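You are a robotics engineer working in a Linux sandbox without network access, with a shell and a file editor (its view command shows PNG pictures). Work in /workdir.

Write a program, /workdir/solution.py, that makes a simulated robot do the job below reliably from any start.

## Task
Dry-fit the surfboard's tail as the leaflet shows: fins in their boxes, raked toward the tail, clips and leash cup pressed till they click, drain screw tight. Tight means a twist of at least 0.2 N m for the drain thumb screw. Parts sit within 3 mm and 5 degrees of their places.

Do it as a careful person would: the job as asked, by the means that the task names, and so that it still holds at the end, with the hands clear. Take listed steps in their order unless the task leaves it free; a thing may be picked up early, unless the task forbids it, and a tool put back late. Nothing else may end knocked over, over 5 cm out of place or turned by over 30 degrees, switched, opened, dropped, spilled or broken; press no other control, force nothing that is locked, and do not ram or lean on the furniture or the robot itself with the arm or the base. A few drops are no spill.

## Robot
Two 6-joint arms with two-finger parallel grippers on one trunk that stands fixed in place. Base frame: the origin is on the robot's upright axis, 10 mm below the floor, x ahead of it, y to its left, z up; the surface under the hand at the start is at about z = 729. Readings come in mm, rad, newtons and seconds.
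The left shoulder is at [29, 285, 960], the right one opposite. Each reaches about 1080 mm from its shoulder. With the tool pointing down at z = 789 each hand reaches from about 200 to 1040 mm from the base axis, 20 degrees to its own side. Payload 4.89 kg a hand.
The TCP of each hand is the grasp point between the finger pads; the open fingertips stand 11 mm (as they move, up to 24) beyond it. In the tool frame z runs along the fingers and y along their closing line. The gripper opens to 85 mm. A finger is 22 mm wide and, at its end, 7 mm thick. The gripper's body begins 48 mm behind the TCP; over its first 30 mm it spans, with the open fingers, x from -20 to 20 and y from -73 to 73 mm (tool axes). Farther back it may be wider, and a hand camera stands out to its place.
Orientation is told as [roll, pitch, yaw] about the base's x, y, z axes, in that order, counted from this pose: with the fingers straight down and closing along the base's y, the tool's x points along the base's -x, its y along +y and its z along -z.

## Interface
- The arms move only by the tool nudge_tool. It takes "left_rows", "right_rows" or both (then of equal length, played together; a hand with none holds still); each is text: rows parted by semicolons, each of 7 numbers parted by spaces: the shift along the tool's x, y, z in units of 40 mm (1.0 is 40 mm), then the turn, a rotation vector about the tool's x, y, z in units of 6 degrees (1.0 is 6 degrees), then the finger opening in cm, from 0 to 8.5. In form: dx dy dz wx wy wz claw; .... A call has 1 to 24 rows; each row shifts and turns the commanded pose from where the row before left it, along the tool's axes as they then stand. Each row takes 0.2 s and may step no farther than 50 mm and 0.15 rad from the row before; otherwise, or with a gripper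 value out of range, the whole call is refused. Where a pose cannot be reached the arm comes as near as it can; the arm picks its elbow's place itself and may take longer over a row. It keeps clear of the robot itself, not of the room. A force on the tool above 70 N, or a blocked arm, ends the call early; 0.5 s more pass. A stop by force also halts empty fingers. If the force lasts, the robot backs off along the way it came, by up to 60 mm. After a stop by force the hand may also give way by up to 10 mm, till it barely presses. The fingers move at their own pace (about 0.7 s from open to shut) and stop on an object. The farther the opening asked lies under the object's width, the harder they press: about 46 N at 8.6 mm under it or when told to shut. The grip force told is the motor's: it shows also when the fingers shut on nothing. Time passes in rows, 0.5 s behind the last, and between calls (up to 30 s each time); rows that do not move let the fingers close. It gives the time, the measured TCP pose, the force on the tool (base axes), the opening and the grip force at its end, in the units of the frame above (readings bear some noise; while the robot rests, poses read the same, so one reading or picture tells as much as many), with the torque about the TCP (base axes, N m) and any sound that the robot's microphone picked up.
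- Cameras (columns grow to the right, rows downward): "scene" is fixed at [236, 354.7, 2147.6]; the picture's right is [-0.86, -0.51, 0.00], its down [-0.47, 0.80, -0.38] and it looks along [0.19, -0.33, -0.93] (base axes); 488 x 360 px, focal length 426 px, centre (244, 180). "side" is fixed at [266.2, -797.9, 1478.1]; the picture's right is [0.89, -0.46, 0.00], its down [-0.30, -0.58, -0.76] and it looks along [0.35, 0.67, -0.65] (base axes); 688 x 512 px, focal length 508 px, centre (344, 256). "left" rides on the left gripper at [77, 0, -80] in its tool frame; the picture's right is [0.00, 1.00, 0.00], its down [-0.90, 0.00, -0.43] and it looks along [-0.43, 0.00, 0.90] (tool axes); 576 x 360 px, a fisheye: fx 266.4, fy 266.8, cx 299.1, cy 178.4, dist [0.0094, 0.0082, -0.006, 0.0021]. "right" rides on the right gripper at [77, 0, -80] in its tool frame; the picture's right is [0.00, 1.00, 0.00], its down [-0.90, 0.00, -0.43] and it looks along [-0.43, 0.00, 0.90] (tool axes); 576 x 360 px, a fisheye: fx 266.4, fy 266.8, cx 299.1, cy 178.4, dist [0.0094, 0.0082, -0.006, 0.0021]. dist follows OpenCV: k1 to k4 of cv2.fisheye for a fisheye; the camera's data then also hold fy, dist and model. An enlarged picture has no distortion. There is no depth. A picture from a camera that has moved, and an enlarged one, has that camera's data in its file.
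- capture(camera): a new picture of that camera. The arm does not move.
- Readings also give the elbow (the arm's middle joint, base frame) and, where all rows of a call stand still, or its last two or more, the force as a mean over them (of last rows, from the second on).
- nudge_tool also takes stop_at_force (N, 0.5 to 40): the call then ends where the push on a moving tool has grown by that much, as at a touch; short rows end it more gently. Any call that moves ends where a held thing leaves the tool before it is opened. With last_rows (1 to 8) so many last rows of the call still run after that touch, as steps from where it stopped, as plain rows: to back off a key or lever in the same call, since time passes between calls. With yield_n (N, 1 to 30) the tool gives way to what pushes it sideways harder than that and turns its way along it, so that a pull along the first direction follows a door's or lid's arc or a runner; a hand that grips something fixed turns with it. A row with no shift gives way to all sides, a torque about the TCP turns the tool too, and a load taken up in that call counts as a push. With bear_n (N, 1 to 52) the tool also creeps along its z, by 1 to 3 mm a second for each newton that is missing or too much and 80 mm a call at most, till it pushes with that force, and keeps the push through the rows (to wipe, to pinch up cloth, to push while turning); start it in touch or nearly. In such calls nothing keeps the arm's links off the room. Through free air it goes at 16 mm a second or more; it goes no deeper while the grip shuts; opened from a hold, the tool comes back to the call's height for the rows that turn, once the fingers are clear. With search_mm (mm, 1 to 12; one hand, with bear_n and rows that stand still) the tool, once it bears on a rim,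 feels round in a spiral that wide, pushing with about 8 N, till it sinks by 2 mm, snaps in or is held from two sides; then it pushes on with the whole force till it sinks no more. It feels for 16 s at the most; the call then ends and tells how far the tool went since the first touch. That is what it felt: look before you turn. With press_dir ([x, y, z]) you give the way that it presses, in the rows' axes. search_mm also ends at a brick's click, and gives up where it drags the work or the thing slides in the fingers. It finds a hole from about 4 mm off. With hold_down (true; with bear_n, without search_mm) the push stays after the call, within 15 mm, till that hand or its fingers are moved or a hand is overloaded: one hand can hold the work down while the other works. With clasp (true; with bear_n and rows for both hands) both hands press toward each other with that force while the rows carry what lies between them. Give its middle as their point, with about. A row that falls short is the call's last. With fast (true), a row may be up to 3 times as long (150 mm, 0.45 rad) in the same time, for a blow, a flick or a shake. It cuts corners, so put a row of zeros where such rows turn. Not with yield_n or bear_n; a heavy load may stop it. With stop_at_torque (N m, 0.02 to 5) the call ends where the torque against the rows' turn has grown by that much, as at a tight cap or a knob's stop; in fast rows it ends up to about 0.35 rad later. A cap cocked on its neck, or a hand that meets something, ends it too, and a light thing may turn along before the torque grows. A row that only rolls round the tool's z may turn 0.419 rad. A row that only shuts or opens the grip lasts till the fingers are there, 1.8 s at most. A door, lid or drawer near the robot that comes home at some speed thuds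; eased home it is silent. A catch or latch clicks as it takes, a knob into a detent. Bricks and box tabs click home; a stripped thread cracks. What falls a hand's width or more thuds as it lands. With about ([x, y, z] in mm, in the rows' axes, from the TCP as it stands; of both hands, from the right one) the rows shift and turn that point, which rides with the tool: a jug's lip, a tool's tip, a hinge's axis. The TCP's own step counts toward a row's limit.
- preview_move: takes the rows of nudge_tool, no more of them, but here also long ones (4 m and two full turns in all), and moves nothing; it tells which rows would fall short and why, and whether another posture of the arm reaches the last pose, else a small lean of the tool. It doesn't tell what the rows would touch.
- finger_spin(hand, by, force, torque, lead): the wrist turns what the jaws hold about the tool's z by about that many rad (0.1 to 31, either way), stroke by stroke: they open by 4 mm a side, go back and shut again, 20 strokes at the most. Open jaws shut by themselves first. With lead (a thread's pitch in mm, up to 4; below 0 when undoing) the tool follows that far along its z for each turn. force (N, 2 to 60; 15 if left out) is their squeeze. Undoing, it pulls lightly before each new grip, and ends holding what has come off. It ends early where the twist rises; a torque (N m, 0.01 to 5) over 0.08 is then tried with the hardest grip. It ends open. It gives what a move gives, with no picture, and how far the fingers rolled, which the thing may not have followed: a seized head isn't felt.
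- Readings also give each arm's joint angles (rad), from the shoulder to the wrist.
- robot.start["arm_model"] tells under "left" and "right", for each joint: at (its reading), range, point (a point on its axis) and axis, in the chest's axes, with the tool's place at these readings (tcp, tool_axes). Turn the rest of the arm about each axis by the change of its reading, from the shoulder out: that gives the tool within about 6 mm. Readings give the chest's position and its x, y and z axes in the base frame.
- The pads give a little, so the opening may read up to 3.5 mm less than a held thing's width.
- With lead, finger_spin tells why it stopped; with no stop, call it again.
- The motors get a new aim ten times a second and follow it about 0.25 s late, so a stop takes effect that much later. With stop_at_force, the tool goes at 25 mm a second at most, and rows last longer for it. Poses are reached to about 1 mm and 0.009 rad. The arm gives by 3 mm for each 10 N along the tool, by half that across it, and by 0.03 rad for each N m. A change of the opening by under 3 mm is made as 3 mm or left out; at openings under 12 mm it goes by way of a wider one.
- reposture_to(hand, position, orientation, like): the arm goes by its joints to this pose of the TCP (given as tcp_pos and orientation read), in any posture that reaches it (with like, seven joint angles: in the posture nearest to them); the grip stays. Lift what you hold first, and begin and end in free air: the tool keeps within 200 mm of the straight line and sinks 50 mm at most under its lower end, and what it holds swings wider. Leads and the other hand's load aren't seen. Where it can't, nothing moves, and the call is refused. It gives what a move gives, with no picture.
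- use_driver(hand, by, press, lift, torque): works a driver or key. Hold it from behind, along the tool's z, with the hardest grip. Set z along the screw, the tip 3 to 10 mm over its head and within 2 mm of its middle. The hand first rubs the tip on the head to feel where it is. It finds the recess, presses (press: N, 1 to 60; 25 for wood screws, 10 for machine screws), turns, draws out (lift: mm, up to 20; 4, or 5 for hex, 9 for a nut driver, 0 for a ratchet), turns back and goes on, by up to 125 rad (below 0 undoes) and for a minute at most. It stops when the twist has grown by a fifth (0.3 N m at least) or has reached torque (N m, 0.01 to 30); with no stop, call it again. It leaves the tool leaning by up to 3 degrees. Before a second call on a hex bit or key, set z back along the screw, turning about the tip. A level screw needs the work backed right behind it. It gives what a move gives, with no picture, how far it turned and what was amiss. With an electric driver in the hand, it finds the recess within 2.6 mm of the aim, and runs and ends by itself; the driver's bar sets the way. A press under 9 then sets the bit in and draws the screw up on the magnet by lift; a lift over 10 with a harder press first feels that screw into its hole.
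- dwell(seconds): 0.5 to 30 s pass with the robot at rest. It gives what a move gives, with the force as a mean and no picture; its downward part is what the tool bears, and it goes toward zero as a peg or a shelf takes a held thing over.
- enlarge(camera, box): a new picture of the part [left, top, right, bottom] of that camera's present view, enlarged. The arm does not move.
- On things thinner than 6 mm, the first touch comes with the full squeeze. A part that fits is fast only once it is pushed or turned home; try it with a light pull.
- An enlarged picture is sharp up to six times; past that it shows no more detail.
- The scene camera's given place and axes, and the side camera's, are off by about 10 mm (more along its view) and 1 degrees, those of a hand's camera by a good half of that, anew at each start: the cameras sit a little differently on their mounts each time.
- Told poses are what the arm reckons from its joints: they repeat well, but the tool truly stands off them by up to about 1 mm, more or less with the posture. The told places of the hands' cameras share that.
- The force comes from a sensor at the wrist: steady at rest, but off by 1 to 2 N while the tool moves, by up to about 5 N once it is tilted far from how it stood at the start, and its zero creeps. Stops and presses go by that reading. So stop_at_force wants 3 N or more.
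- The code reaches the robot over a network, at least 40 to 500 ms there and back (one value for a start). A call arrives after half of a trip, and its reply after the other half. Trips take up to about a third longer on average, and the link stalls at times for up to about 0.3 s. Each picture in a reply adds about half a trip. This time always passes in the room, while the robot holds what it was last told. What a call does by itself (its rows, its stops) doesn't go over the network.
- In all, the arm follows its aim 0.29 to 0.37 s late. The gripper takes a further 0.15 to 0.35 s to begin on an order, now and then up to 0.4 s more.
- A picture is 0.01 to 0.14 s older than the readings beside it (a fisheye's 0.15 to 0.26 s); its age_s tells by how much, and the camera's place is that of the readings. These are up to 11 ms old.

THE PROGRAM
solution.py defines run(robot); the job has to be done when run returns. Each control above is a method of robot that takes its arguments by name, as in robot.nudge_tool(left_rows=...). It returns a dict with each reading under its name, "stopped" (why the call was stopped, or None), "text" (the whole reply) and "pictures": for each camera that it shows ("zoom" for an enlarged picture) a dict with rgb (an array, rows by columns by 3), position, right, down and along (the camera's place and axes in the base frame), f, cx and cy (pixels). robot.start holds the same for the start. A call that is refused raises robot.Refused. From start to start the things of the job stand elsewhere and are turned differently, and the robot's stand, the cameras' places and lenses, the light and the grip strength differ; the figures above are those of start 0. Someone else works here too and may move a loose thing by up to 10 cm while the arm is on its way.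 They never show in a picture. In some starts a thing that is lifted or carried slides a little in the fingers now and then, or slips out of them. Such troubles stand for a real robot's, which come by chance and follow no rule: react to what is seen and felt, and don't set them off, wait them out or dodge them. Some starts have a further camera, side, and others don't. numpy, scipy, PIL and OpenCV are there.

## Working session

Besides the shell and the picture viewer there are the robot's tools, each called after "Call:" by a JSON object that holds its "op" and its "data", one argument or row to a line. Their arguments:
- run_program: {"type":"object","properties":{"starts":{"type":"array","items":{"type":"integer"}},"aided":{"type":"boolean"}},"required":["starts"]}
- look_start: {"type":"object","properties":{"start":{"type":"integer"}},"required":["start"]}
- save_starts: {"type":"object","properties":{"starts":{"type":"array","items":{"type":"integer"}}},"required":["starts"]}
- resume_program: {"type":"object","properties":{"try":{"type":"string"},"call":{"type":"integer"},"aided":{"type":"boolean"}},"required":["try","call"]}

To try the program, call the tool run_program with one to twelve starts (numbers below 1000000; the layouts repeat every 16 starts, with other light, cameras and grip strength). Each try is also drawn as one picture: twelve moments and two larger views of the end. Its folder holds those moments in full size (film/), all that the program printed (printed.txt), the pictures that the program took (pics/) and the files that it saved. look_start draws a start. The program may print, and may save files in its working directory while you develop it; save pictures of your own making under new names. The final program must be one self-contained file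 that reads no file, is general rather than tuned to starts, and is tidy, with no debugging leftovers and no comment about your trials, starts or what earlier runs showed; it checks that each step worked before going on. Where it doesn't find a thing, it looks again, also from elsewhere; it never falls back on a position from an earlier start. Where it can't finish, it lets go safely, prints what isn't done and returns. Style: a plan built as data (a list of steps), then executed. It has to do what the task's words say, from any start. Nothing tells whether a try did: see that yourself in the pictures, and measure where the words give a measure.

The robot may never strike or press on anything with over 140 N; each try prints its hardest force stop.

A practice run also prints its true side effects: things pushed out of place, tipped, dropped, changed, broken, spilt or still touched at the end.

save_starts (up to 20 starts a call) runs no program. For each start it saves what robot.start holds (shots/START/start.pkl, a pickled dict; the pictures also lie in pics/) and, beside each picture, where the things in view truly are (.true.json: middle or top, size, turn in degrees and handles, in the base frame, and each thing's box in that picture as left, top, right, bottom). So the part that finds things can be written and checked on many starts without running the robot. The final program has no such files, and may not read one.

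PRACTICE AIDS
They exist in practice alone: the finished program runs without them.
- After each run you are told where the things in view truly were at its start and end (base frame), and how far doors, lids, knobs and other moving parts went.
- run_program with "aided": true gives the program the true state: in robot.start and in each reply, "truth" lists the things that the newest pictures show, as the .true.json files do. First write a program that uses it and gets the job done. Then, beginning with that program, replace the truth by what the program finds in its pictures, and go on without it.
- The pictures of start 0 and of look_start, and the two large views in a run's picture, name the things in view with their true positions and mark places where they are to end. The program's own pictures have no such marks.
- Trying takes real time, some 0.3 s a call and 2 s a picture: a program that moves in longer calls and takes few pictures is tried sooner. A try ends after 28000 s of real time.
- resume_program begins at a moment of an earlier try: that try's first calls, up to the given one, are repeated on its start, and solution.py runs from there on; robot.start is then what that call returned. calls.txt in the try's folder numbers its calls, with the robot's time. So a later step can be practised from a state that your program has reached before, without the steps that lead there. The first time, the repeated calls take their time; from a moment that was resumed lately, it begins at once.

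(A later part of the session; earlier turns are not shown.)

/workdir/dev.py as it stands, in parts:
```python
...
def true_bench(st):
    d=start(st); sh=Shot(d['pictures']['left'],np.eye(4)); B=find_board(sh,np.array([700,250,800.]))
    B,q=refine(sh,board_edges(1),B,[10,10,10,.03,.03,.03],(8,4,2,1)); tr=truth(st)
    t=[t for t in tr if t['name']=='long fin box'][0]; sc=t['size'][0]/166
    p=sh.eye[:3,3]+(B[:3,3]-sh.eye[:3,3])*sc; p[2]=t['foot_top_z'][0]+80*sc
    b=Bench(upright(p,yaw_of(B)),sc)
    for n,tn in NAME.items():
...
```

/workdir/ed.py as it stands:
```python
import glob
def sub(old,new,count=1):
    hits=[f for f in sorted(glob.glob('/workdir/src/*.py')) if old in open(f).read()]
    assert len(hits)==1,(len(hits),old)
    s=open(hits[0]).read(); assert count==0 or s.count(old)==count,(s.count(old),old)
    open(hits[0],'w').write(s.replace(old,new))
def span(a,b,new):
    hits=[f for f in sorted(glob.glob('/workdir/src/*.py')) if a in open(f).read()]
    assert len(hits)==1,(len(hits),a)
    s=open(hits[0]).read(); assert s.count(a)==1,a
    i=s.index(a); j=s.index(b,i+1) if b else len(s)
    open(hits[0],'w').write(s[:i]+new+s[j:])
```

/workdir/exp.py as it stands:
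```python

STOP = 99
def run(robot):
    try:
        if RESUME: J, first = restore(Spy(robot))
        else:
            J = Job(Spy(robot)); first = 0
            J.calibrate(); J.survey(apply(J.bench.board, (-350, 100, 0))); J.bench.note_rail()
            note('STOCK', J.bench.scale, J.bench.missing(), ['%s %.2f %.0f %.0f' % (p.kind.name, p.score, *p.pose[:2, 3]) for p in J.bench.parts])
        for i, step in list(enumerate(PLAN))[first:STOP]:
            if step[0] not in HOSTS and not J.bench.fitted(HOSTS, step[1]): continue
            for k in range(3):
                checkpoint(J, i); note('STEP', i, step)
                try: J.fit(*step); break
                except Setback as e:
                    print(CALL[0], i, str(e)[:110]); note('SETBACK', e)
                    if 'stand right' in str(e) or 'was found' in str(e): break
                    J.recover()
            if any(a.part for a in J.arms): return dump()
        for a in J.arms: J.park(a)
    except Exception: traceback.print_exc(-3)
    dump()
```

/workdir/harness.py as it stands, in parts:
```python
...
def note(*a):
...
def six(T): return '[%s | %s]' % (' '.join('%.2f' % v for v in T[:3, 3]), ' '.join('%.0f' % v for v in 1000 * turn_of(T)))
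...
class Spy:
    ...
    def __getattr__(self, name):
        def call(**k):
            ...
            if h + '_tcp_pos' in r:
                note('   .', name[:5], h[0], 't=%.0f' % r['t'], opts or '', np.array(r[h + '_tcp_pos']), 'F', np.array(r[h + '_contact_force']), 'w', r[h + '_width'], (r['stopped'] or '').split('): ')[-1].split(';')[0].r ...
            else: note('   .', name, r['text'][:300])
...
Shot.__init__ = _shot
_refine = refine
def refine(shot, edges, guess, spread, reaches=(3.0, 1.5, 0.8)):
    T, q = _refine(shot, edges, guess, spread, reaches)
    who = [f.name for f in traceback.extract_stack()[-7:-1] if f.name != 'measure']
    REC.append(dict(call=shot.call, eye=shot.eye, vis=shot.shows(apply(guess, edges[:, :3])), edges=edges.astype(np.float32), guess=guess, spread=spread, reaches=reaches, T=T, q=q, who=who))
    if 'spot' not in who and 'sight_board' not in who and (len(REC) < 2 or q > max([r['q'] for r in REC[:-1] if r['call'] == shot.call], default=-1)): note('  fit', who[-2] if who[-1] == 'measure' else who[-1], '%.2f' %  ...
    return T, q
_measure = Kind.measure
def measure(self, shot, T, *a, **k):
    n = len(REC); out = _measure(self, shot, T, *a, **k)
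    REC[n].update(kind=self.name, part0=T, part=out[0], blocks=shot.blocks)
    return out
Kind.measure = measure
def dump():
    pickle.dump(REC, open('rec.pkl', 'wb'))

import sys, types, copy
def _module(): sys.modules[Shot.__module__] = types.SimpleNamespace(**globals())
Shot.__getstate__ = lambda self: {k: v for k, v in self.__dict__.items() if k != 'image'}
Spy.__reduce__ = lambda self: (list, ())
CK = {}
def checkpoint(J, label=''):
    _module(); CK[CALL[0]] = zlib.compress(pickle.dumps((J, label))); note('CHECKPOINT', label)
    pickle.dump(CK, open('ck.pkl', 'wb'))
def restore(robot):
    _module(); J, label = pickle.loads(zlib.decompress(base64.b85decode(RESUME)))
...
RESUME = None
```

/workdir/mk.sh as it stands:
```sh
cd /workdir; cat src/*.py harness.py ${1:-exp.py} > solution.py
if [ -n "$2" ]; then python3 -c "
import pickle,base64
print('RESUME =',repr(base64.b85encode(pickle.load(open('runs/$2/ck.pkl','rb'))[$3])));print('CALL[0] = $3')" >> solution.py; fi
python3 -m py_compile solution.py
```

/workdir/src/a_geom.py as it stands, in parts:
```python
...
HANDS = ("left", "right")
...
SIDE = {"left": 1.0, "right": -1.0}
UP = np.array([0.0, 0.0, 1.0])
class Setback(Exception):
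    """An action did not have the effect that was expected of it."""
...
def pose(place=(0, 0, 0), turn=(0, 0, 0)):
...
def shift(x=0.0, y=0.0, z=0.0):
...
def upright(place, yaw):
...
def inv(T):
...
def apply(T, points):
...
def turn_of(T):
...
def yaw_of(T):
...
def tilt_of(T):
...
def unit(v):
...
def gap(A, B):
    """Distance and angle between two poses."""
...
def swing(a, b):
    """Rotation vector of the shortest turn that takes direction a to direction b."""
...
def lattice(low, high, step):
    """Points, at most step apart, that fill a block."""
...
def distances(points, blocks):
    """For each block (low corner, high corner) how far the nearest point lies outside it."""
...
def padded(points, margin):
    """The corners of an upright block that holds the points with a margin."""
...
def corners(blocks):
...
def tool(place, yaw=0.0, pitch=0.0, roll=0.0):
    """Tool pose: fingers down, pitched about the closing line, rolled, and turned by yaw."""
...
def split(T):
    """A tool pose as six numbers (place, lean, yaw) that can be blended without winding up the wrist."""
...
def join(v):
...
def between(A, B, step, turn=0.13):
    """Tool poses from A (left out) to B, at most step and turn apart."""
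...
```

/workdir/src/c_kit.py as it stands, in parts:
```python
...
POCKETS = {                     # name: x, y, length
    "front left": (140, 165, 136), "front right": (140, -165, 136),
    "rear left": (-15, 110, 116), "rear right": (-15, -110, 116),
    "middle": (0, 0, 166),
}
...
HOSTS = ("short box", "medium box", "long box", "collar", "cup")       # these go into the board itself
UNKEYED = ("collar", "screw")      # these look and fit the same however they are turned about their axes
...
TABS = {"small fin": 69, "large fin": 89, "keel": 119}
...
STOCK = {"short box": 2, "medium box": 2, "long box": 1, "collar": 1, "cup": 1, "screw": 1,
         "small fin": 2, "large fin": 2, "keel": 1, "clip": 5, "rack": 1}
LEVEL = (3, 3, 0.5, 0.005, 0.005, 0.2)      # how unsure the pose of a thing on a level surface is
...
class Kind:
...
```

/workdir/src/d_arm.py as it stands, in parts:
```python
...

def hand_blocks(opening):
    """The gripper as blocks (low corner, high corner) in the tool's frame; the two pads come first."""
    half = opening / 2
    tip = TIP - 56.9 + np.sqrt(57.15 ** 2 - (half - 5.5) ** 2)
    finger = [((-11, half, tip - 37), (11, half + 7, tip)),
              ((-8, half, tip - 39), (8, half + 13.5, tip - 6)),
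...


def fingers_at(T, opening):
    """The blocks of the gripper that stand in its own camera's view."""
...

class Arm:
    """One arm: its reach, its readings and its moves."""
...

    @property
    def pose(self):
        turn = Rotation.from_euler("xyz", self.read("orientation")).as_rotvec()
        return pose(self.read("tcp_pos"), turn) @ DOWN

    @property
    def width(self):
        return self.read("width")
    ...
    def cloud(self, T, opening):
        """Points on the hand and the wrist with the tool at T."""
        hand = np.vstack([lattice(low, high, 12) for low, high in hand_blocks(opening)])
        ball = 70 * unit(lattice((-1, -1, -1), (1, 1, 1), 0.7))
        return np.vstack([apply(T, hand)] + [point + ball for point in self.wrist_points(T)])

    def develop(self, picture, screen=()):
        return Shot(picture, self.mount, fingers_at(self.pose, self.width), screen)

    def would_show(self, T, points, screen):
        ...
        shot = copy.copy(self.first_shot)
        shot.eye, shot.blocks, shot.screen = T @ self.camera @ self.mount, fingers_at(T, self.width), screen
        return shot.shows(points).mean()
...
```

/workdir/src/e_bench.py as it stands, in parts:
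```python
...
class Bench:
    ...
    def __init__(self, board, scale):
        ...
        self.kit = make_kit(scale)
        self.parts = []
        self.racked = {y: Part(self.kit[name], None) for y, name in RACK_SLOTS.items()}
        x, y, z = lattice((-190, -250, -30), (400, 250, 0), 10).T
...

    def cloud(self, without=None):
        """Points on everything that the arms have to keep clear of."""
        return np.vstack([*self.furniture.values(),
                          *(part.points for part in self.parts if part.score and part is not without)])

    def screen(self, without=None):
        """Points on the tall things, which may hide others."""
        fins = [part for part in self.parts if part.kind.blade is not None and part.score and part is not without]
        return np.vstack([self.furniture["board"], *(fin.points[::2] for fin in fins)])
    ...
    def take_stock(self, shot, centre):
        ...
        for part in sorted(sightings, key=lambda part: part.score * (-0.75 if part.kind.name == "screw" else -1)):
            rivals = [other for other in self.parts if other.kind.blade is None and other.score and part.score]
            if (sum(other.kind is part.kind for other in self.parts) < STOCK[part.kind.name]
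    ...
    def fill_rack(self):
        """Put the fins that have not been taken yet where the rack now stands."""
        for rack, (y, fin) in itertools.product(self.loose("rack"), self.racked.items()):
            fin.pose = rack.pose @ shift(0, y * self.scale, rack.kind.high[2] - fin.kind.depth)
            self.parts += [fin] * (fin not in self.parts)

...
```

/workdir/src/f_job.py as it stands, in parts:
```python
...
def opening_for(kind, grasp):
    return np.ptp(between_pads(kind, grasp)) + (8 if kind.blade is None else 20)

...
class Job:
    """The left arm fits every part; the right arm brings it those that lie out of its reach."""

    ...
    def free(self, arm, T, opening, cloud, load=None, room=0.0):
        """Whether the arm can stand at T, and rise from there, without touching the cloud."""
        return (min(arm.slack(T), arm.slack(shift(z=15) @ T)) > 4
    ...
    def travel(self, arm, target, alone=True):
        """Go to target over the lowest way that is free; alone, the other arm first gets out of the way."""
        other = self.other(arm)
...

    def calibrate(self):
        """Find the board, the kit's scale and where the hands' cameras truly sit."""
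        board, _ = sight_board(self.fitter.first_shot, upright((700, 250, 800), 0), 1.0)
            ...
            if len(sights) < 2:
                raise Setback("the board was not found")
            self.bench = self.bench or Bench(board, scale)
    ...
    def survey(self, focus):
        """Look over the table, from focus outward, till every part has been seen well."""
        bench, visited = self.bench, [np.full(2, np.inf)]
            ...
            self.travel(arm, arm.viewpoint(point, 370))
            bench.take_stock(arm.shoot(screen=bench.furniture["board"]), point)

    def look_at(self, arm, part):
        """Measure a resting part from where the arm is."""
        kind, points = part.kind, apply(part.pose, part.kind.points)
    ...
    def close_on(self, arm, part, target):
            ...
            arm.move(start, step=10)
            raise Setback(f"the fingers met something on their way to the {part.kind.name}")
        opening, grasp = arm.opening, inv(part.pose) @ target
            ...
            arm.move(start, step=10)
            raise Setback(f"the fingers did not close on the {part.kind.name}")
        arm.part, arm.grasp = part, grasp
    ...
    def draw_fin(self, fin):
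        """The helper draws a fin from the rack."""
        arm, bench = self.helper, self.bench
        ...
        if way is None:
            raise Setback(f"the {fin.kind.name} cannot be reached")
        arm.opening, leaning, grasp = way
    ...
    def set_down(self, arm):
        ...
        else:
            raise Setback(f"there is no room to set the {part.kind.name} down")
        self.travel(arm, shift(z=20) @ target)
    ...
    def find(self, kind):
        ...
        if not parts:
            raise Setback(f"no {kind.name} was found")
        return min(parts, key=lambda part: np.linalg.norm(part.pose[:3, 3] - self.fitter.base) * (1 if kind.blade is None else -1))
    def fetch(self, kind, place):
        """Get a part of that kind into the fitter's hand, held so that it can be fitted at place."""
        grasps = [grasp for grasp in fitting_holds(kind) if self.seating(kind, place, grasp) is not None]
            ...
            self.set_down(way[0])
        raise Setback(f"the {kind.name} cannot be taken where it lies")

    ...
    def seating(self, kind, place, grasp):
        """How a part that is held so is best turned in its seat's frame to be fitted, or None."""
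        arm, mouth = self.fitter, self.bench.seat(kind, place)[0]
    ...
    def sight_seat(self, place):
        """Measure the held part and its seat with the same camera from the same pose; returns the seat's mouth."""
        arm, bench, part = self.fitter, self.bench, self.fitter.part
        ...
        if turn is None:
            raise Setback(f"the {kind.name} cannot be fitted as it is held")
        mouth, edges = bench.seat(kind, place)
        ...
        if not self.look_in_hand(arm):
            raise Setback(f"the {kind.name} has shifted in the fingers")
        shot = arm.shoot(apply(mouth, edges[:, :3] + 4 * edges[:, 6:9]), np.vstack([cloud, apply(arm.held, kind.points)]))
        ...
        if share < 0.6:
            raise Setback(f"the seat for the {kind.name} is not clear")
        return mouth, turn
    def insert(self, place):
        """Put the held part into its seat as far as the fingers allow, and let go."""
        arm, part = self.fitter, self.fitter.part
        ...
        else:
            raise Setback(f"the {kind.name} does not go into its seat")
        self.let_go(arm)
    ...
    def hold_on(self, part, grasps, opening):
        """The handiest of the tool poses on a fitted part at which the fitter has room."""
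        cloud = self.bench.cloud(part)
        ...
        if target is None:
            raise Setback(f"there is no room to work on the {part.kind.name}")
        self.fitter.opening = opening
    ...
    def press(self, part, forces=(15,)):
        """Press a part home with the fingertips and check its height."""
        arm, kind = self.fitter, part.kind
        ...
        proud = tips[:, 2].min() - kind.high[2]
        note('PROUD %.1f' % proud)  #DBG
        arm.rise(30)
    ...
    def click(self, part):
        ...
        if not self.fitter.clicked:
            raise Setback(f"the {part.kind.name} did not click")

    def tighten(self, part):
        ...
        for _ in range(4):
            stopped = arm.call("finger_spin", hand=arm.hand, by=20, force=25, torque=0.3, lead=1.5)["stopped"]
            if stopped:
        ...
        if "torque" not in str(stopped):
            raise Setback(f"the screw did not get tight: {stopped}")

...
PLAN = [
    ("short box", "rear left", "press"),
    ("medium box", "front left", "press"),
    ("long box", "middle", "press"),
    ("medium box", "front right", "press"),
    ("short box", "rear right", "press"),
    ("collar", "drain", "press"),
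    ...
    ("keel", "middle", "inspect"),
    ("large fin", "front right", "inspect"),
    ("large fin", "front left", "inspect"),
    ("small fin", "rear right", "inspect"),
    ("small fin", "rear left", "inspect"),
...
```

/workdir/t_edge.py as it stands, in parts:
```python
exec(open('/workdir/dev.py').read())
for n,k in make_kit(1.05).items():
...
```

View /workdir/start0/pics/000_side.png

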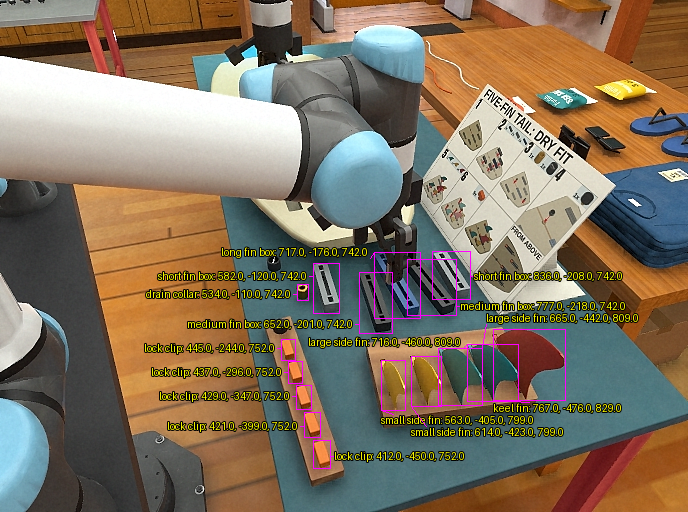

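```bash
cd /workdir && cp src/f_job.py bak/f_job_old.py && cat > src/f_grasps.py <<'EOF'


# ------------------------------------------------------------------ grasps
# A grasp is the tool's pose in the frame of the part that it holds.

BITE = 10.0                     # how far the fingertips reach down a part's sides
PITCHES = (0, 0.17, -0.17, 0.35, -0.35, 0.52, -0.52)
FIN_NARROWS = {13: 0.93, 14: 0.77}      # corners of a fin's profile, and the slope of the way across from there


def hold_at(x, z, pitch, turn=0.0, roll=0.0):
    """A grasp with the fingertips at x, z; without turn the camera is on the part's +x side."""
    return pose(turn=turn * UP) @ tool((x, 0, z), np.pi, pitch, roll) @ shift(z=-TIP)


def turns_of(kind):
    return np.arange(0, 2 * np.pi, np.pi / 4 if kind.name in UNKEYED else np.pi)


def between_pads(kind, grasp):
    """Where the part begins and ends along the closing line."""
    x, y, z = apply(inv(grasp), kind.points).T
    y = y[(abs(x) < 13) & (z < TIP + 1)]
    return (y.min(), y.max()) if len(y) else (0.0, 0.0)


def opening_for(kind, grasp):
    return np.ptp(between_pads(kind, grasp)) + (8 if kind.blade is None else 20)


def reach_in(kind, grasp):
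    """How far a held part can go into its seat before the fingers would land."""
    pads = apply(grasp, corners(hand_blocks(opening_for(kind, grasp) - 8)[:2]))
    return min(kind.depth, pads[:, 2].min() - 2)


def fitting_holds(kind):
    """The grasps with which a part can be put into its seat, the best first."""
    if kind.blade is not None:
        x, z = 0.62 * kind.blade[0, 0] + 0.38 * kind.blade[-1, 0], 0.835 * kind.depth + 0.165 * kind.high[2]
        return [hold_at(x, z, pitch) for pitch in (-0.22, -0.35, -0.52)]
    return [hold_at(0, kind.high[2] - BITE + 8 * abs(np.sin(pitch)), pitch, turn)
            for pitch in PITCHES for turn in turns_of(kind)]


def tip_holds(kind):
    """Grasps near a fin's tip, which leave its root free for the other hand."""
    x, _, z = kind.blade[kind.blade[:, 2].argmax()] + (34, 0, -38)
    return [hold_at(x, z + higher, pitch) for pitch in (1.05, 0.87, 0.7, 0.52) for higher in (0, 6, 12)]


def pressing_holds(kind):
    """Tool poses whose lowest edge of the fingertips lies on the middle of the part's top."""
    return [hold_at(0, kind.high[2], pitch, turn) @ shift(x=11 * np.sign(pitch))
            for pitch in PITCHES for turn in turns_of(kind)]


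def edge_holds(kind):
    """Grasps by the edges of a fin that lies flat, each with a figure for how poorly it holds."""
    for (corner, slope), face, turn, pitch in itertools.product(FIN_NARROWS.items(), kind.faces, turns_of(kind), PITCHES[:5]):
        frame = pose(kind.blade[corner], (0, np.pi / 2 - slope, 0)) @ pose(turn=face)
        yield frame @ hold_at(0, 11 * abs(np.sin(pitch)) - 3, pitch, turn), corner + 30 * abs(pitch)


def body_holds(part):
    """Grasps from above on a part as it lies, each with a figure for how poorly it holds."""
    body = part.kind.body
    spins = np.arange(-1, 3) * np.pi / 8 if body.round else (0,)
    for spin, face, turn in itertools.product(spins, part.kind.faces, np.arange(4) * np.pi / 2):
        frame = pose((body.low + body.high) / 2, spin * UP) @ pose(turn=face) @ pose(turn=turn * UP)
        length, width, height = abs(frame[:3, :3].T) @ (body.high - body.low)
        if tilt_of(part.pose @ frame) > 0.8 or width > 75:
            continue
        reach, places = min(height / 2, 12), int(max(0, length / 2 - 10) / 15)
        for place, pitch, roll, shallow in itertools.product(
                range(-places, places + 1), (0, 0.4, -0.4, 0.78, -0.78, 1.05, -1.05), (0, 0.15, -0.15, 0.3, -0.3), range(3)):
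            grasp = frame @ hold_at(15 * place, height / 2 - reach, pitch, roll=roll) @ shift(z=reach * (0.3 - 0.4 * shallow))
            yield grasp, abs(place) + 2 * shallow ** 2 * (1 + 10 * abs(roll))


def lifting_holds(part):
    """The grasps of either sort around which the hand fits, set on the middle of what they hold."""
    kind = part.kind
    for grasp, flaw in body_holds(part) if kind.blade is None else edge_holds(kind):
        grasp = grasp @ shift(y=np.mean(between_pads(kind, grasp)))
        palm = hand_blocks(min(85, np.ptp(between_pads(kind, grasp))))[4:]
        if (part.pose @ grasp)[2, 2] < -0.4 and distances(apply(inv(grasp), kind.points), palm).min() > 1:
            yield grasp, flaw


def stance(kind, grasp):
    """The rank of the best face on which a part that is held so can be set down, and the tool's pose for that."""
    square = pose(turn=kind.body.round * np.arctan2(grasp[0, 1], grasp[1, 1]) * UP) @ grasp
    hand = corners(hand_blocks(min(85, opening_for(kind, grasp))))
    for rank, face in enumerate(kind.faces):
        T = kind.resting(face) @ square
        if T[2, 2] < -0.45 and abs(T[2, 1]) < 0.5 and apply(T, hand)[:, 2].min() > 0:
            return rank, T
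    return len(FACES), kind.resting(swing(grasp[:3, 2], -UP)) @ grasp


def awkwardness(T):
    """How far a tool pose is from hanging straight down with the camera toward the robot."""
    _, _, _, *lean, yaw = split(T)
    return 8 * np.hypot(*lean) + 30 * abs(T[2, 1]) + 2 * max(0, -T[2, 0]) + (yaw + 0.6) ** 2 / 5
EOF
rm src/f_job.py
cat > src/g_job.py <<'EOF'


# ----------------------------------------------------------------- the job

BOARD_VIEWS = (     # camera distance, yaw and slant for calibrating a hand's camera
    (330, 0.0, (0, 0)), (280, -1.57, (0, 0.4)), (260, 1.2, (0.2, 0.2)),
    (260, 0.0, (0.6, 0)), (220, -1.3, (0.5, 0)), (260, -1.57, (0, -0.5)),
)
MEETING_PLACES = [(x, y, height) for height in (50, 110, 170, 230)      # where both hands reach well
                  for x, y in ((700, -150), (700, -50), (640, -150), (640, 0))]
SEAT_VIEWS = ((0, 0, 60), (0, 48, 24), (0, -48, 24), (0, 0, 80), (0, 30, 50), (0, -30, 50), (25, 0, 90))
SEAT_TRIES = ((0, 0), (0, 0), (0.5, 0.4), (-0.5, -0.4), (0.5, -0.4), (-0.5, 0.4), (1.2, 0), (-1.2, 0))


class Job:
    """The left arm fits every part; the right arm brings it those that lie out of its reach."""

    def __init__(self, robot):
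        self.robot = robot
        self.arms = [Arm(robot, hand) for hand in HANDS]
        self.fitter, self.helper = self.arms
        self.bench = None

    def other(self, arm):
        return self.helper if arm is self.fitter else self.fitter

    # ---- getting about

    def free(self, arm, T, opening, cloud, load=None, room=0.0):
        """Whether the arm can stand at T, and rise from there, without touching the cloud."""
        return (min(arm.slack(T), arm.slack(shift(z=15) @ T)) > 4
                and all(self.bench.room(arm, shift(z=z) @ T, opening, cloud, load) > room for z in (0, 25, 50, 80)))

    def park(self, arm):
        place = tool((400, 680 * SIDE[arm.hand], 1120))
        if gap(arm.aim, place)[0] > 50:
            self.travel(arm, place, alone=False)

    def travel(self, arm, target, alone=True):
        """Go to target over the lowest way that is free; alone, the other arm first gets out of the way."""
        other = self.other(arm)
        if alone:
            self.park(other)
        if self.bench is None:
            return arm.move(target, rest=1)
        cloud = np.vstack([self.bench.cloud(arm.part), other.cloud(other.pose, other.width)])
        load, opening = arm.part and (arm.part.kind, arm.grasp), max(arm.width, arm.opening)
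        ends, best = (arm.aim, target), -np.inf
        for height in np.arange(min(T[2, 3] for T in ends), max(T[2, 3] for T in ends) + 260, 20):
            over = [arm.drawn_in(shift(z=max(0, height - T[2, 3])) @ T) for T in ends]
            poses = [arm.drawn_in(T) for T in over[:1] + between(*over, 38)]
            room = min(self.bench.room(arm, T, opening, cloud, load) for T in poses)
            if room > best:
                best, way = room, poses
            if room > 15:
                break
        arm.move(way[0], *way, way[-1], target, rest=1)

    # ---- looking

    def calibrate(self):
        """Find the board, the kit's scale and where the hands' cameras truly sit."""
        board, _ = sight_board(self.fitter.first_shot, upright((700, 250, 800), 0), 1.0)
        first = board = upright(board[:3, 3], yaw_of(board))
        scale = start = 1.0
        for arm, views, spread in ((self.fitter, BOARD_VIEWS, (30, 30, 30, 0.003, 0.003, 0.05, 0.05)),
                                   (self.helper, BOARD_VIEWS[:3], (0.7, 0.7, 0.7, 0.002, 0.002, 0.002, 0.0005))):
            sights = []
            for view in views:
                self.travel(arm, arm.viewpoint(board[:3, 3], *view))
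                shot = arm.shoot()
                seen, share = sight_board(shot, board, scale)
                if share > WELL_SEEN:
                    sights.append((shot, seen))
                    arm.mount, board, scale = solve_mount(sights, first, start, spread)
            if len(sights) < 2:
                raise Setback("the board was not found")
            self.bench = self.bench or Bench(board, scale)
            first, start = board, scale

    def look_down(self, point, distance, slant=(0.0, 0.0)):
        """Point the nearer hand's camera at the point; returns that arm."""
        arm = min(self.arms, key=lambda arm: np.linalg.norm(arm.base - point))
        arm.opening, cloud = 85, self.bench.cloud()
        views = [arm.viewpoint(point, distance + more, 0.0, slant) for more in range(0, 300, 30)]
        self.travel(arm, next((T for T in views if self.free(arm, T, 85, cloud, room=30)), views[-1]))
        return arm

    def survey(self, focus):
        """Look over the table, from focus outward, till every part has been seen well."""
        bench, visited = self.bench, []
        points = lookouts = bench.lookouts(focus)
        while points and (bench.missing() or not visited):
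            visited.append(points[0])
            bench.take_stock(self.look_down(points[0], 370).shoot(screen=bench.screen()), points[0])
            doubts = [np.r_[part.middle[:2], bench.table] for part in bench.loose() if 0 < part.score <= WELL_SEEN]
            points = [point for point in doubts + lookouts if np.linalg.norm(visited - point, axis=1).min() > 40]
        bench.note_rail()

    def take_stock(self):
        self.survey(apply(self.bench.board, (-350, 100, 0)))
        unseen = [name for name in STOCK if not any(part.score for part in self.bench.loose(name))]
        if unseen:
            raise Setback(f"no {unseen[0]} was found")
        self.bench.note_table()

    def seek(self, part):
        """Find a part that has fallen and may lie any way up."""
        bench, kind = self.bench, part.kind
        for point in bench.lookouts(part.middle):
            first = self.look_down(point, 370).shoot(screen=bench.screen())
            guesses = bench.guesses(first, point, kind)
            for _ in range(2):
                near = [guess for guess in guesses if guesses[0].distance([guess.middle]) < 25]
                guesses = [guess for guess in guesses if guess not in near]
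                if not near or near[0].score < 0.2:
                    break
                best, shots = near[0], [first]
                across = unit(max(best.pose[:2, 2], best.pose[:2, 1] / 2, key=np.linalg.norm))
                for slant in (0.55, -0.55):
                    arm = self.look_down(best.middle, 200 + kind.high[0], slant * across)
                    shots.append(arm.shoot(padded(best.points, 25), bench.cloud()))
                T, score = kind.triangulate(shots, [guess.pose for guess in near[:8]])
                note('SEEK', kind.name, '%.2f' % score, T is not None and six(T), ['%.2f' % g.score for g in near])  #DBG
                if score > 0.65:
                    part.pose, part.score = T, 1.0
                    return bench.take_stock(first, point)

    def find(self, kind):
        """The loose parts of that kind, after a new look for those that have gone missing."""
        for part in self.bench.loose(kind.name):
            if not part.score and not part.fallen:
                self.survey(part.middle)
        for part in self.bench.loose(kind.name):
            if not part.score:
                self.seek(part)
        parts = [part for part in self.bench.loose(kind.name) if part.score]
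        if not parts:
            raise Setback(f"no {kind.name} was found")
        return [part for part in parts if part.fallen] or parts

    def look_at(self, arm, part):
        """Measure a resting part from where the arm is."""
        shot = part.kind.filtered(arm.shoot(padded(part.points, 10), self.bench.screen()))
        T, share = part.kind.measure([shot], part.pose, shift(*part.middle), LEVEL, (6, 3, 1.5, 0.8))
        if share < 0.55:
            part.score = 0
            raise Setback(f"the {part.kind.name} is not where it was")
        part.pose = T

    def side_shot(self, arm, part, axis, alone=True):
        """A picture of the part, taken as nearly along the level axis as there is room; or None."""
        other, points = self.other(arm), part.points[::3]
        screen = np.vstack([self.bench.cloud(part), other.cloud(other.pose, other.width)])
        axis = unit(axis * (1, 1, 0)) * np.sign(axis @ (points[0] - arm.base))
        ways = [apply(pose(turn=-turn * SIDE[arm.hand] * UP), axis) for turn in (0, 0.4, -0.4, 0.7)]
        views = [arm.viewpoint(part.middle, distance, np.arctan2(way[1], way[0]), slant * way[:2])
                 for distance in (230, 280, 340) for slant in (1.5, 1.0, 0.7, -0.7) for way in ways]
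        views = [T for T in views if self.free(arm, T, 85, np.vstack([screen, points]), room=25)]
        if not views:
            return None
        arm.opening = 85
        self.travel(arm, max(views, key=lambda T: min(0.9, round(arm.would_show(T, points, screen), 1))), alone)
        shot = arm.shoot(padded(points, 15), self.bench.cloud(part))
        shot.blocks += fingers_at(other.pose, other.width, None)
        return shot

    def gauge(self):
        """The helper looks from the side at how the part sits in the fitter's fingers."""
        arm, part, cloud = self.fitter, self.fitter.part, self.bench.cloud(self.fitter.part)
        shows = [tool((x, y, self.bench.table + height + 60), -np.pi / 2) for x, y, height in MEETING_PLACES]
        if not any(distance < 60 and angle < 0.7 for distance, angle in (gap(arm.pose, T) for T in shows)):
            self.travel(arm, next((T for T in shows if self.free(arm, T, 40, cloud, (part.kind, arm.grasp), 30)), shows[-1]))
        part.pose = arm.held
        shot = self.side_shot(self.helper, part, arm.pose[:3, 1], alone=False)
        seen, score = part.kind.slid(shot, part.pose, arm.pads) if shot else (None, 0.0)
        note('GAUGE %.2f' % score, seen is not None and six(inv(arm.pads) @ seen @ inv(part.pose) @ arm.pads))  #DBG
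        if score < 0.4:
            raise Setback(f"the {part.kind.name} is not seen in the fingers")
        slide = inv(arm.pose) @ seen @ arm.grasp
        arm.grasp = arm.grasp @ inv(pose(slide[:3, 3] * (1, 0, 1), turn_of(slide) * (0, 1, 0)))

    def look_in_hand(self, sunk=-1.0):
        """Measure the held part with the fitter's own camera; returns whether that can be relied on."""
        arm, kind = self.fitter, self.fitter.part.kind
        edges = kind.edges(apply(arm.grasp @ arm.camera, (0, 0, 0)))
        shot = arm.shoot(apply(arm.held, edges[:, :3] + 6 * edges[:, 6:9]))
        if kind.blade is None:
            spread, reaches = (1.5, 1, 1, 0.01, 0.04, 0.015), (1.5, 1, 0.6, 0.4)
        else:
            spread, reaches = (1, 1, 0.5, 0.003, 0.003, 0.003), (4, 2.5, 1.2, 0.6)
        T, share = kind.measure([kind.filtered(shot)], arm.held, arm.pads, spread, reaches, sunk)
        if kind.name in HOSTS and share < 0.85:
            other, score = kind.slid(shot, arm.held, arm.pads)
            T, share = (other, score) if score > share + 0.1 else (T, share)
        note('HAND %.2f' % share, six(inv(arm.pads) @ T @ inv(arm.held) @ arm.pads))  #DBG
        # Of the other parts this camera sees too little to tell one slide from another.
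        if share < 0.45 or kind.name not in HOSTS and not arm.doubts and gap(T, arm.held)[0] > 2.5:
            return False
        arm.grasp = inv(T) @ arm.pose
        return True

    # ---- taking and passing on

    def close_on(self, arm, part, target, flat=False):
        """Bring the open fingers around a part and grip it; for a flat one they go down to what it lies on."""
        start, opening = arm.aim, arm.opening
        if arm.feel(target @ shift(z=14 * flat), force=4 if flat else 6) and not flat:
            arm.move(start, step=10)
            raise Setback(f"the fingers met something on their way to the {part.kind.name}")
        width = np.ptp(between_pads(part.kind, inv(part.pose) @ target))
        if flat:
            arm.move(arm.pose @ shift(z=tip_at(opening) - tip_at(width) - 0.5))
        grasp = inv(part.pose) @ arm.aim
        arm.grip(0)
        if arm.width < 1 or abs(arm.width - width) > 8:
            arm.grip(opening)
            arm.move(start, step=10)
            raise Setback(f"the fingers did not close on the {part.kind.name}")
        arm.part, arm.grasp, arm.doubts = part, grasp, 0

    def let_go(self, arm):
        part, part.pose = arm.part, arm.held
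        arm.grip(arm.width + (8 if part.kind.blade is None else 16))
        arm.part = None
        return part

    def pick(self, arm, part, grasp, opening):
        arm.opening = opening
        self.travel(arm, arm.drawn_in(shift(z=60) @ part.pose @ grasp))
        if part.kind.blade is None:
            self.look_at(arm, part)
        target = part.pose @ grasp
        back = shift(*20 * unit(UP - target[2, 1] * target[:3, 1]))
        arm.move(arm.drawn_in(back @ target), step=20)
        try:
            self.close_on(arm, part, target, flat=part.kind.blade is not None and abs(grasp[1, 1]) < 0.5)
        except Setback:
            part.score = 0
            raise
        arm.rise(15, 5)

    def draw_fin(self, fin):
        """The helper draws a fin from the rack."""
        arm, bench = self.helper, self.bench
        rack, = self.find(bench.kit["rack"])
        arm.opening = 85
        self.travel(arm, arm.viewpoint(apply(rack.pose, (40, 0, 0)), 370, -1.0))
        self.look_at(arm, rack)
        bench.fill_rack()
        cloud = bench.cloud(fin)
        ways = ((opening, arm.leant(fin.pose, grasp, 0.16), grasp)
                for grasp in tip_holds(fin.kind) for opening in (50, 36, 28))
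        way = next((way for way in ways if self.free(arm, way[1] @ way[2], way[0], cloud)), None)
        if way is None:
            raise Setback(f"the {fin.kind.name} cannot be reached")
        arm.opening, leaning, grasp = way
        self.travel(arm, arm.drawn_in(leaning @ shift(z=70) @ grasp))
        fin.pose = leaning
        self.close_on(arm, fin, leaning @ grasp)
        bench.racked = {y: part for y, part in bench.racked.items() if part is not fin}
        arm.move(leaning @ shift(z=20) @ grasp, step=5)

    def meeting(self, part, giver, hold, grasps):
        """Where a part that the giver holds so can be passed on, and with which of the grasps; or None."""
        taker, cloud, opening = self.other(giver), self.bench.cloud(part), min(85, opening_for(part.kind, hold))
        for grasp in grasps:
            if (distances(apply(inv(grasp) @ hold, hand_points(opening)), hand_blocks(30)) - HAND_MARGINS).min() < 4:
                continue
            left, right = (T[:3, 2] for T in ((grasp, hold) if taker is self.fitter else (hold, grasp)))
            for yaw, share, place in itertools.product((0, -0.3, 0.3, -0.6, 0.6), (0.8, 0.6, 0.45), MEETING_PLACES):
                level = pose(turn=swing(share * left + (1 - share) * right, -UP))
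                x, y, _ = apply(level, right - left)
                T = upright(place + self.bench.table * UP, np.arctan2(x, y) + yaw) @ level
                offer, take = T @ hold, T @ grasp
                if (min(giver.slack(offer), taker.slack(take)) > 60 and max(offer[2, 2], take[2, 2]) < -0.38
                        and self.free(giver, offer, opening, cloud, (part.kind, hold), 20)
                        and self.free(taker, take, 30, np.vstack([cloud, giver.cloud(offer, opening)]), room=4)):
                    return T, grasp
        return None

    def hand_over(self, giver, meeting, grasp):
        taker, part = self.other(giver), giver.part
        self.travel(giver, meeting @ giver.grasp)
        part.pose, taker.opening = giver.held, 30
        self.travel(taker, part.pose @ grasp @ shift(z=-75), alone=False)
        self.close_on(taker, part, part.pose @ grasp)
        self.let_go(giver)
        giver.move(giver.aim @ shift(z=-70), step=20)

    def set_down(self, arm):
        """Stand the held part, as nearly upright as the grasp allows, on a free place that the fitter reaches well."""
        bench, part = self.bench, arm.part
        cloud, over = bench.cloud(part), stance(part.kind, arm.grasp)[1]
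        things, ways = cKDTree(cloud[:, :2]), []
        for yaw in np.arange(16) * np.pi / 8:
            T = pose(turn=yaw * UP) @ over
            outline = apply(T @ inv(arm.grasp), part.kind.points[::len(part.kind.points) // 40])
            clear = things.query((bench.spots[:, None] + outline)[..., :2], distance_upper_bound=60)[0].min(1)
            costs = 600 / np.clip(clear - 6, 1, 54) + np.linalg.norm(bench.spots[:, :2] - MEETING_PLACES[0][:2], axis=1) / 50
            ways += [(cost + awkwardness(T), shift(*spot) @ T)
                     for cost, spot in zip(costs[clear > 10], bench.spots[clear > 10])]
        target = next((T for _, T in sorted(ways, key=lambda way: way[0]) if self.fitter.slack(tool(T[:3, 3])) > 30
                       and self.free(arm, shift(z=2) @ T, arm.width + 8, cloud)), None)
        if target is None:
            raise Setback(f"there is no room to set the {part.kind.name} down")
        self.travel(arm, shift(z=25) @ target)
        arm.feel(shift(z=-5) @ target, force=4)
        self.let_go(arm)
        if part.fallen or arm.doubts:
            part.write_off()
        arm.move(arm.drawn_in(arm.aim @ shift(z=-35)), step=10)

    def ways_to_lift(self, part, grasps):
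        """Arms with their grasps: first the fitter with the grasps that are wanted, then what helps most."""
        if tilt_of(part.pose) < 0.7:
            yield from ((self.fitter, grasp) for grasp in sorted(grasps, key=lambda grasp: awkwardness(part.pose @ grasp)))
        holds = [grasp for grasp, _ in sorted(lifting_holds(part), key=lambda hold: (
            stance(part.kind, hold[0])[0], awkwardness(part.pose @ hold[0]) + hold[1]))]
        if part.kind.blade is not None:
            yield from ((self.helper, hold) for hold in holds
                        if self.helper.slack(part.pose @ hold) > 0 and self.meeting(part, self.helper, hold, grasps))
        yield from ((arm, hold) for hold in holds for arm in self.arms)

    def take_up(self, kind, grasps):
        parts = sorted(self.find(kind), key=lambda part: np.linalg.norm(part.middle - self.fitter.base))
        if parts[-1] in self.bench.racked.values():
            return self.draw_fin(parts[-1])
        for count, part in itertools.product((len(grasps), None), parts):
            cloud = self.bench.cloud(part)
            for arm, grasp in itertools.islice(self.ways_to_lift(part, grasps), count):
                for opening in np.minimum(85, opening_for(kind, grasp) - np.array([0, 4])):
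                    if self.free(arm, part.pose @ grasp, opening, cloud):
                        return self.pick(arm, part, grasp, opening)
        raise Setback(f"the {kind.name} cannot be taken where it lies")

    def ready(self, place):
        """Whether the fitter holds its part so that it can be fitted at place."""
        arm, kind = self.fitter, self.fitter.part.kind
        gaps = [gap(arm.grasp, grasp) for grasp in fitting_holds(kind)]
        if arm.doubts > 1 or abs(arm.grasp[2, 1]) > 0.1 or not any(far < 14 and angle < 0.3 for far, angle in gaps):
            return False
        if arm.doubts or kind.blade is not None:
            self.gauge()
        return (reach_in(kind, arm.grasp) >= (6 if kind.blade is None else kind.depth)
                and self.seating(kind, place, arm.grasp) is not None)

    def fetch(self, kind, place):
        """Get a part of that kind into the fitter's hand, held so that it can be fitted at place."""
        grasps = [grasp for grasp in fitting_holds(kind) if self.seating(kind, place, grasp) is not None]
        for _ in range(12):
            arm = next((arm for arm in self.arms if arm.part), None)
            if arm is None:
                self.take_up(kind, grasps)
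            elif arm is self.fitter and self.ready(place):
                return
            else:
                wanted = kind.blade is not None and (grasps if arm is self.helper else tip_holds(kind))
                way = wanted and self.meeting(arm.part, arm, arm.grasp, wanted)
                self.hand_over(arm, *way) if way else self.set_down(arm)
        raise Setback(f"no good hold on the {kind.name} was found")

    # ---- fitting

    def seating(self, kind, place, grasp):
        """How a part that is held so is best turned in its seat's frame to be fitted, or None."""
        arm, mouth = self.fitter, self.bench.seat(kind, place)[0]
        cloud, down = self.bench.cloud(*self.bench.loose(kind.name)), shift(z=-reach_in(kind, grasp))
        turns = (0,) if kind.blade is not None else turns_of(kind)
        entries = [arm.leant(down @ mouth @ pose(turn=turn * UP), grasp, 0.14) for turn in turns]
        return next((inv(down @ mouth) @ T for T in sorted(entries, key=lambda T: awkwardness(T @ grasp))
                     if self.free(arm, T @ grasp, opening_for(kind, grasp), cloud)), None)

    def sight_seat(self, place):
        """Measure the held part and its seat with the same camera from the same pose; returns the seat's mouth."""
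        arm, bench, part = self.fitter, self.bench, self.fitter.part
        kind, cloud = part.kind, bench.cloud(part)
        turn = self.seating(kind, place, arm.grasp)
        if turn is None:
            raise Setback(f"the {kind.name} cannot be fitted as it is held")
        mouth, edges = bench.seat(kind, place)
        points = apply(mouth, edges[:, :3])
        views = [arm.drawn_in(mouth @ shift(*aside) @ turn @ arm.grasp) for aside in SEAT_VIEWS]
        views = [T for T in views if self.free(arm, T, arm.width, cloud, (kind, arm.grasp), 3)] or views[:1]
        self.travel(arm, max(views, key=lambda T: min(0.8, arm.would_show(
            T, points, np.vstack([cloud, apply(T @ inv(arm.grasp), kind.points)])))))
        turn = self.seating(kind, place, arm.grasp) if self.look_in_hand() else None
        if turn is None:
            raise Setback(f"the {kind.name} has shifted in the fingers")
        shot = arm.shoot(apply(mouth, edges[:, :3] + 4 * edges[:, 6:9]), np.vstack([cloud, apply(arm.held, kind.points)]))
        mouth, share = refine([(shot, edges)], mouth, (2, 2, 0.4, 0.002, 0.002, 0.005), (3, 1.2, 0.6))
        if share < 0.55:
            raise Setback(f"the seat for the {kind.name} is not clear")
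        return mouth, turn

    def insert(self, place):
        """Put the held part into its seat as far as the fingers allow, and let go."""
        arm, part = self.fitter, self.fitter.part
        kind = part.kind
        foot = corners([(kind.solids[0].low, kind.solids[0].high * (1, 1, 0))])
        arm.clicked = False
        for offset in SEAT_TRIES:
            mouth, turn = self.sight_seat(place)
            above, depth = mouth @ shift(*offset, 3) @ turn @ arm.grasp, reach_in(kind, arm.grasp)
            arm.move(arm.drawn_in(shift(z=15) @ above), step=20)
            arm.settle(above, apply(inv(arm.grasp), foot), 0.3)
            arm.feel(shift(z=-3 - depth - 3 * (depth == kind.depth)) @ arm.aim, force=10)
            if kind.name.endswith("box"):       # caught at one end, it would have swung in the fingers
                self.look_in_hand(depth)
            sunk = -apply(inv(mouth) @ arm.held, foot)[:, 2].max()
            note('SUNK %.1f of %.1f' % (sunk, depth))  #DBG
            if abs(sunk - depth) < 2 or kind.blade is None and sunk > 3:
                break
            arm.move(above, step=4)
        else:
            raise Setback(f"the {kind.name} does not go into its seat")
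        self.let_go(arm)
        part.pose, part.place = mouth @ shift(z=-kind.depth), place
        arm.rise(25)
        return part

    def hold_on(self, part, grasps, opening):
        """The handiest of the tool poses on a fitted part at which the fitter has room."""
        cloud = self.bench.cloud(part)
        top = shift(z=part.kind.high[2])
        poses = sorted((self.fitter.leant(part.pose @ top, inv(top) @ grasp, 0.2) @ inv(top) @ grasp for grasp in grasps),
                       key=awkwardness)
        target = next((T for T in poses if self.free(self.fitter, T, opening, cloud)), None)
        if target is None:
            raise Setback(f"there is no room to work on the {part.kind.name}")
        self.fitter.opening = opening
        self.travel(self.fitter, self.fitter.drawn_in(shift(z=25) @ target))
        self.fitter.grip(opening)
        return target

    def proud(self, part):
        """How far the fitter's fingertips stand above where the top of the fitted part belongs."""
        tips = apply(inv(part.pose) @ self.fitter.pose, corners(hand_blocks(self.fitter.width)[:2]))
        note('PROUD %.1f' % (tips[:, 2].min() - part.kind.high[2]))  #DBG
        return tips[:, 2].min() - part.kind.high[2]

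    def touch(self, part):
        """Set the fingertips on a part, to feel that it stands in its seat."""
        arm, kind = self.fitter, part.kind
        top = self.hold_on(part, pressing_holds(kind), 2 * kind.high[1] - 10 if kind.name in HOSTS else 0)
        if not arm.feel(shift(z=-5) @ top, force=4) or self.proud(part) > kind.depth - 1:
            part.write_off()
            raise Setback(f"the {kind.name} does not stand in its seat")

    def press(self, part, forces=(15,)):
        """Press a part home with the fingertips and check its height."""
        self.touch(part)
        for force in forces:
            self.fitter.bear(force)
            if self.fitter.clicked:
                break
        proud = self.proud(part)
        self.fitter.rise(30)
        if not -3 < proud < 1.5:
            raise Setback(f"the top of the {part.kind.name} is {proud:.1f} mm off its height")

    def click(self, part):
        self.press(part, (20, 36, 52, 62))
        if not self.fitter.clicked:
            raise Setback(f"the {part.kind.name} did not click")

    def tighten(self, part):
        arm, kind = self.fitter, part.kind
        target = self.hold_on(part, [hold_at(0, kind.high[2] - 6, 0, turn) for turn in turns_of(kind)], 40)
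        arm.feel(target)
        for _ in range(4):
            stopped = arm.call("finger_spin", hand=arm.hand, by=20, force=25, torque=0.3, lead=1.5)["stopped"]
            if stopped:
                break
        arm.aim, arm.opening = arm.pose, 40
        arm.rise(30)
        self.touch(part)
        proud = self.proud(part)
        arm.rise(30)
        if "torque" not in str(stopped):
            raise Setback(f"the screw did not get tight: {stopped}")

    def inspect(self, fin):
        """Check from the side that a fin stands right down in its box."""
        self.fitter.rise(50)
        for arm in self.arms:
            shot = self.side_shot(arm, fin, fin.pose[:3, 1])
            seen, share = fin.kind.measure([shot] if shot else [], fin.pose, fin.pose, (2, 0.3, 3, 0.01, 0.05, 0.003),
                                           (10, 5, 2.5, 1.2, 0.8), fin.kind.depth)
            if share > 0.45:
                distance, angle = gap(seen, fin.pose)
                if distance < 2.5 and angle < 0.06:
                    return
                fin.pose, fin.place, fin.fallen = seen, None, True
                raise Setback(f"the {fin.kind.name} does not stand right")
        fin.write_off()
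        raise Setback(f"the {fin.kind.name} is not seen in its box")

    def fit(self, name, place, finish):
        part = self.bench.fitted([name], place)
        if part is None:
            self.fetch(self.bench.kit[name], place)
            part = self.insert(place)
        getattr(self, finish)(part)

    # ---- setbacks

    def recover(self):
        """Get clear of what was met, and write off what has left the fingers."""
        for arm in self.arms:
            arm.aim = arm.pose
            if np.linalg.norm(arm.read("contact_force")) > 9:
                arm.play(between(arm.aim, arm.drawn_in(shift(z=15) @ arm.aim), 5))
            if arm.part:
                arm.grip(0)
                arm.doubts += 1
                if arm.width < 1:
                    self.let_go(arm).write_off()

    def stand_clear(self):
        """Set down what is still held, and take both hands away."""
        for arm in self.arms:
            if arm.part:
                self.set_down(arm)
        for arm in self.arms:
            self.park(arm)

    def attempt(self, action, *details):
        """Do a step of the plan, anew after each setback; returns whether it got done."""
        for _ in range(8):
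            try:
                getattr(self, action)(*details)
                return True
            except (Setback, self.robot.Refused) as trouble:
                print(f"setback: {trouble}")
                self.recover()
        return False


PLAN = [
    ("calibrate",),
    ("take_stock",),
    ("fit", "short box", "rear left", "press"),
    ("fit", "medium box", "front left", "press"),
    ("fit", "long box", "middle", "press"),
    ("fit", "medium box", "front right", "press"),
    ("fit", "short box", "rear right", "press"),
    ("fit", "collar", "drain", "press"),
    ("fit", "cup", "leash", "click"),
    ("fit", "screw", "drain", "tighten"),
    ("fit", "keel", "middle", "inspect"),
    ("fit", "large fin", "front right", "inspect"),
    ("fit", "large fin", "front left", "inspect"),
    ("fit", "small fin", "rear right", "inspect"),
    ("fit", "small fin", "rear left", "inspect"),
    *[("fit", "clip", place, "click") for place in POCKETS],
]


def run(robot):
    job = Job(robot)
    left = list(itertools.dropwhile(lambda step: job.attempt(*step), PLAN))
    if not job.attempt("stand_clear"):
        left.append(("stand_clear",))
    for step in left:
        print("not done:", ", ".join(step))
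    if not left:
        print("the tail is fitted")
EOF
cat > /tmp/e.py <<'EOF'
import sys; sys.path.insert(0,'/workdir')
from ed import *
sub('''def hand_blocks(opening):
    """The gripper as blocks (low corner, high corner) in the tool's frame; the two pads come first."""
    half = opening / 2
    tip = TIP - 56.9 + np.sqrt(57.15 ** 2 - (half - 5.5) ** 2)
''','''def tip_at(opening):
    """How far the fingertips stand beyond the TCP; they swing on links."""
    return TIP - 56.9 + np.sqrt(57.15 ** 2 - (min(opening, 85) / 2 - 5.5) ** 2)


def hand_blocks(opening):
    """The gripper as blocks (low corner, high corner) in the tool's frame; the two pads come first."""
    half, tip = min(opening, 85) / 2, tip_at(opening)
''')
span('def fingers_at(','class Arm:','''def hand_points(opening):
    return np.vstack([lattice(low, high, 12) for low, high in hand_blocks(opening)])


def hand_at(T, opening):
    """The gripper's blocks as they stand in a camera's view; the last three hold its own camera."""
    return [(T, low - 1.5, high + 1.5) for low, high in hand_blocks(opening)]
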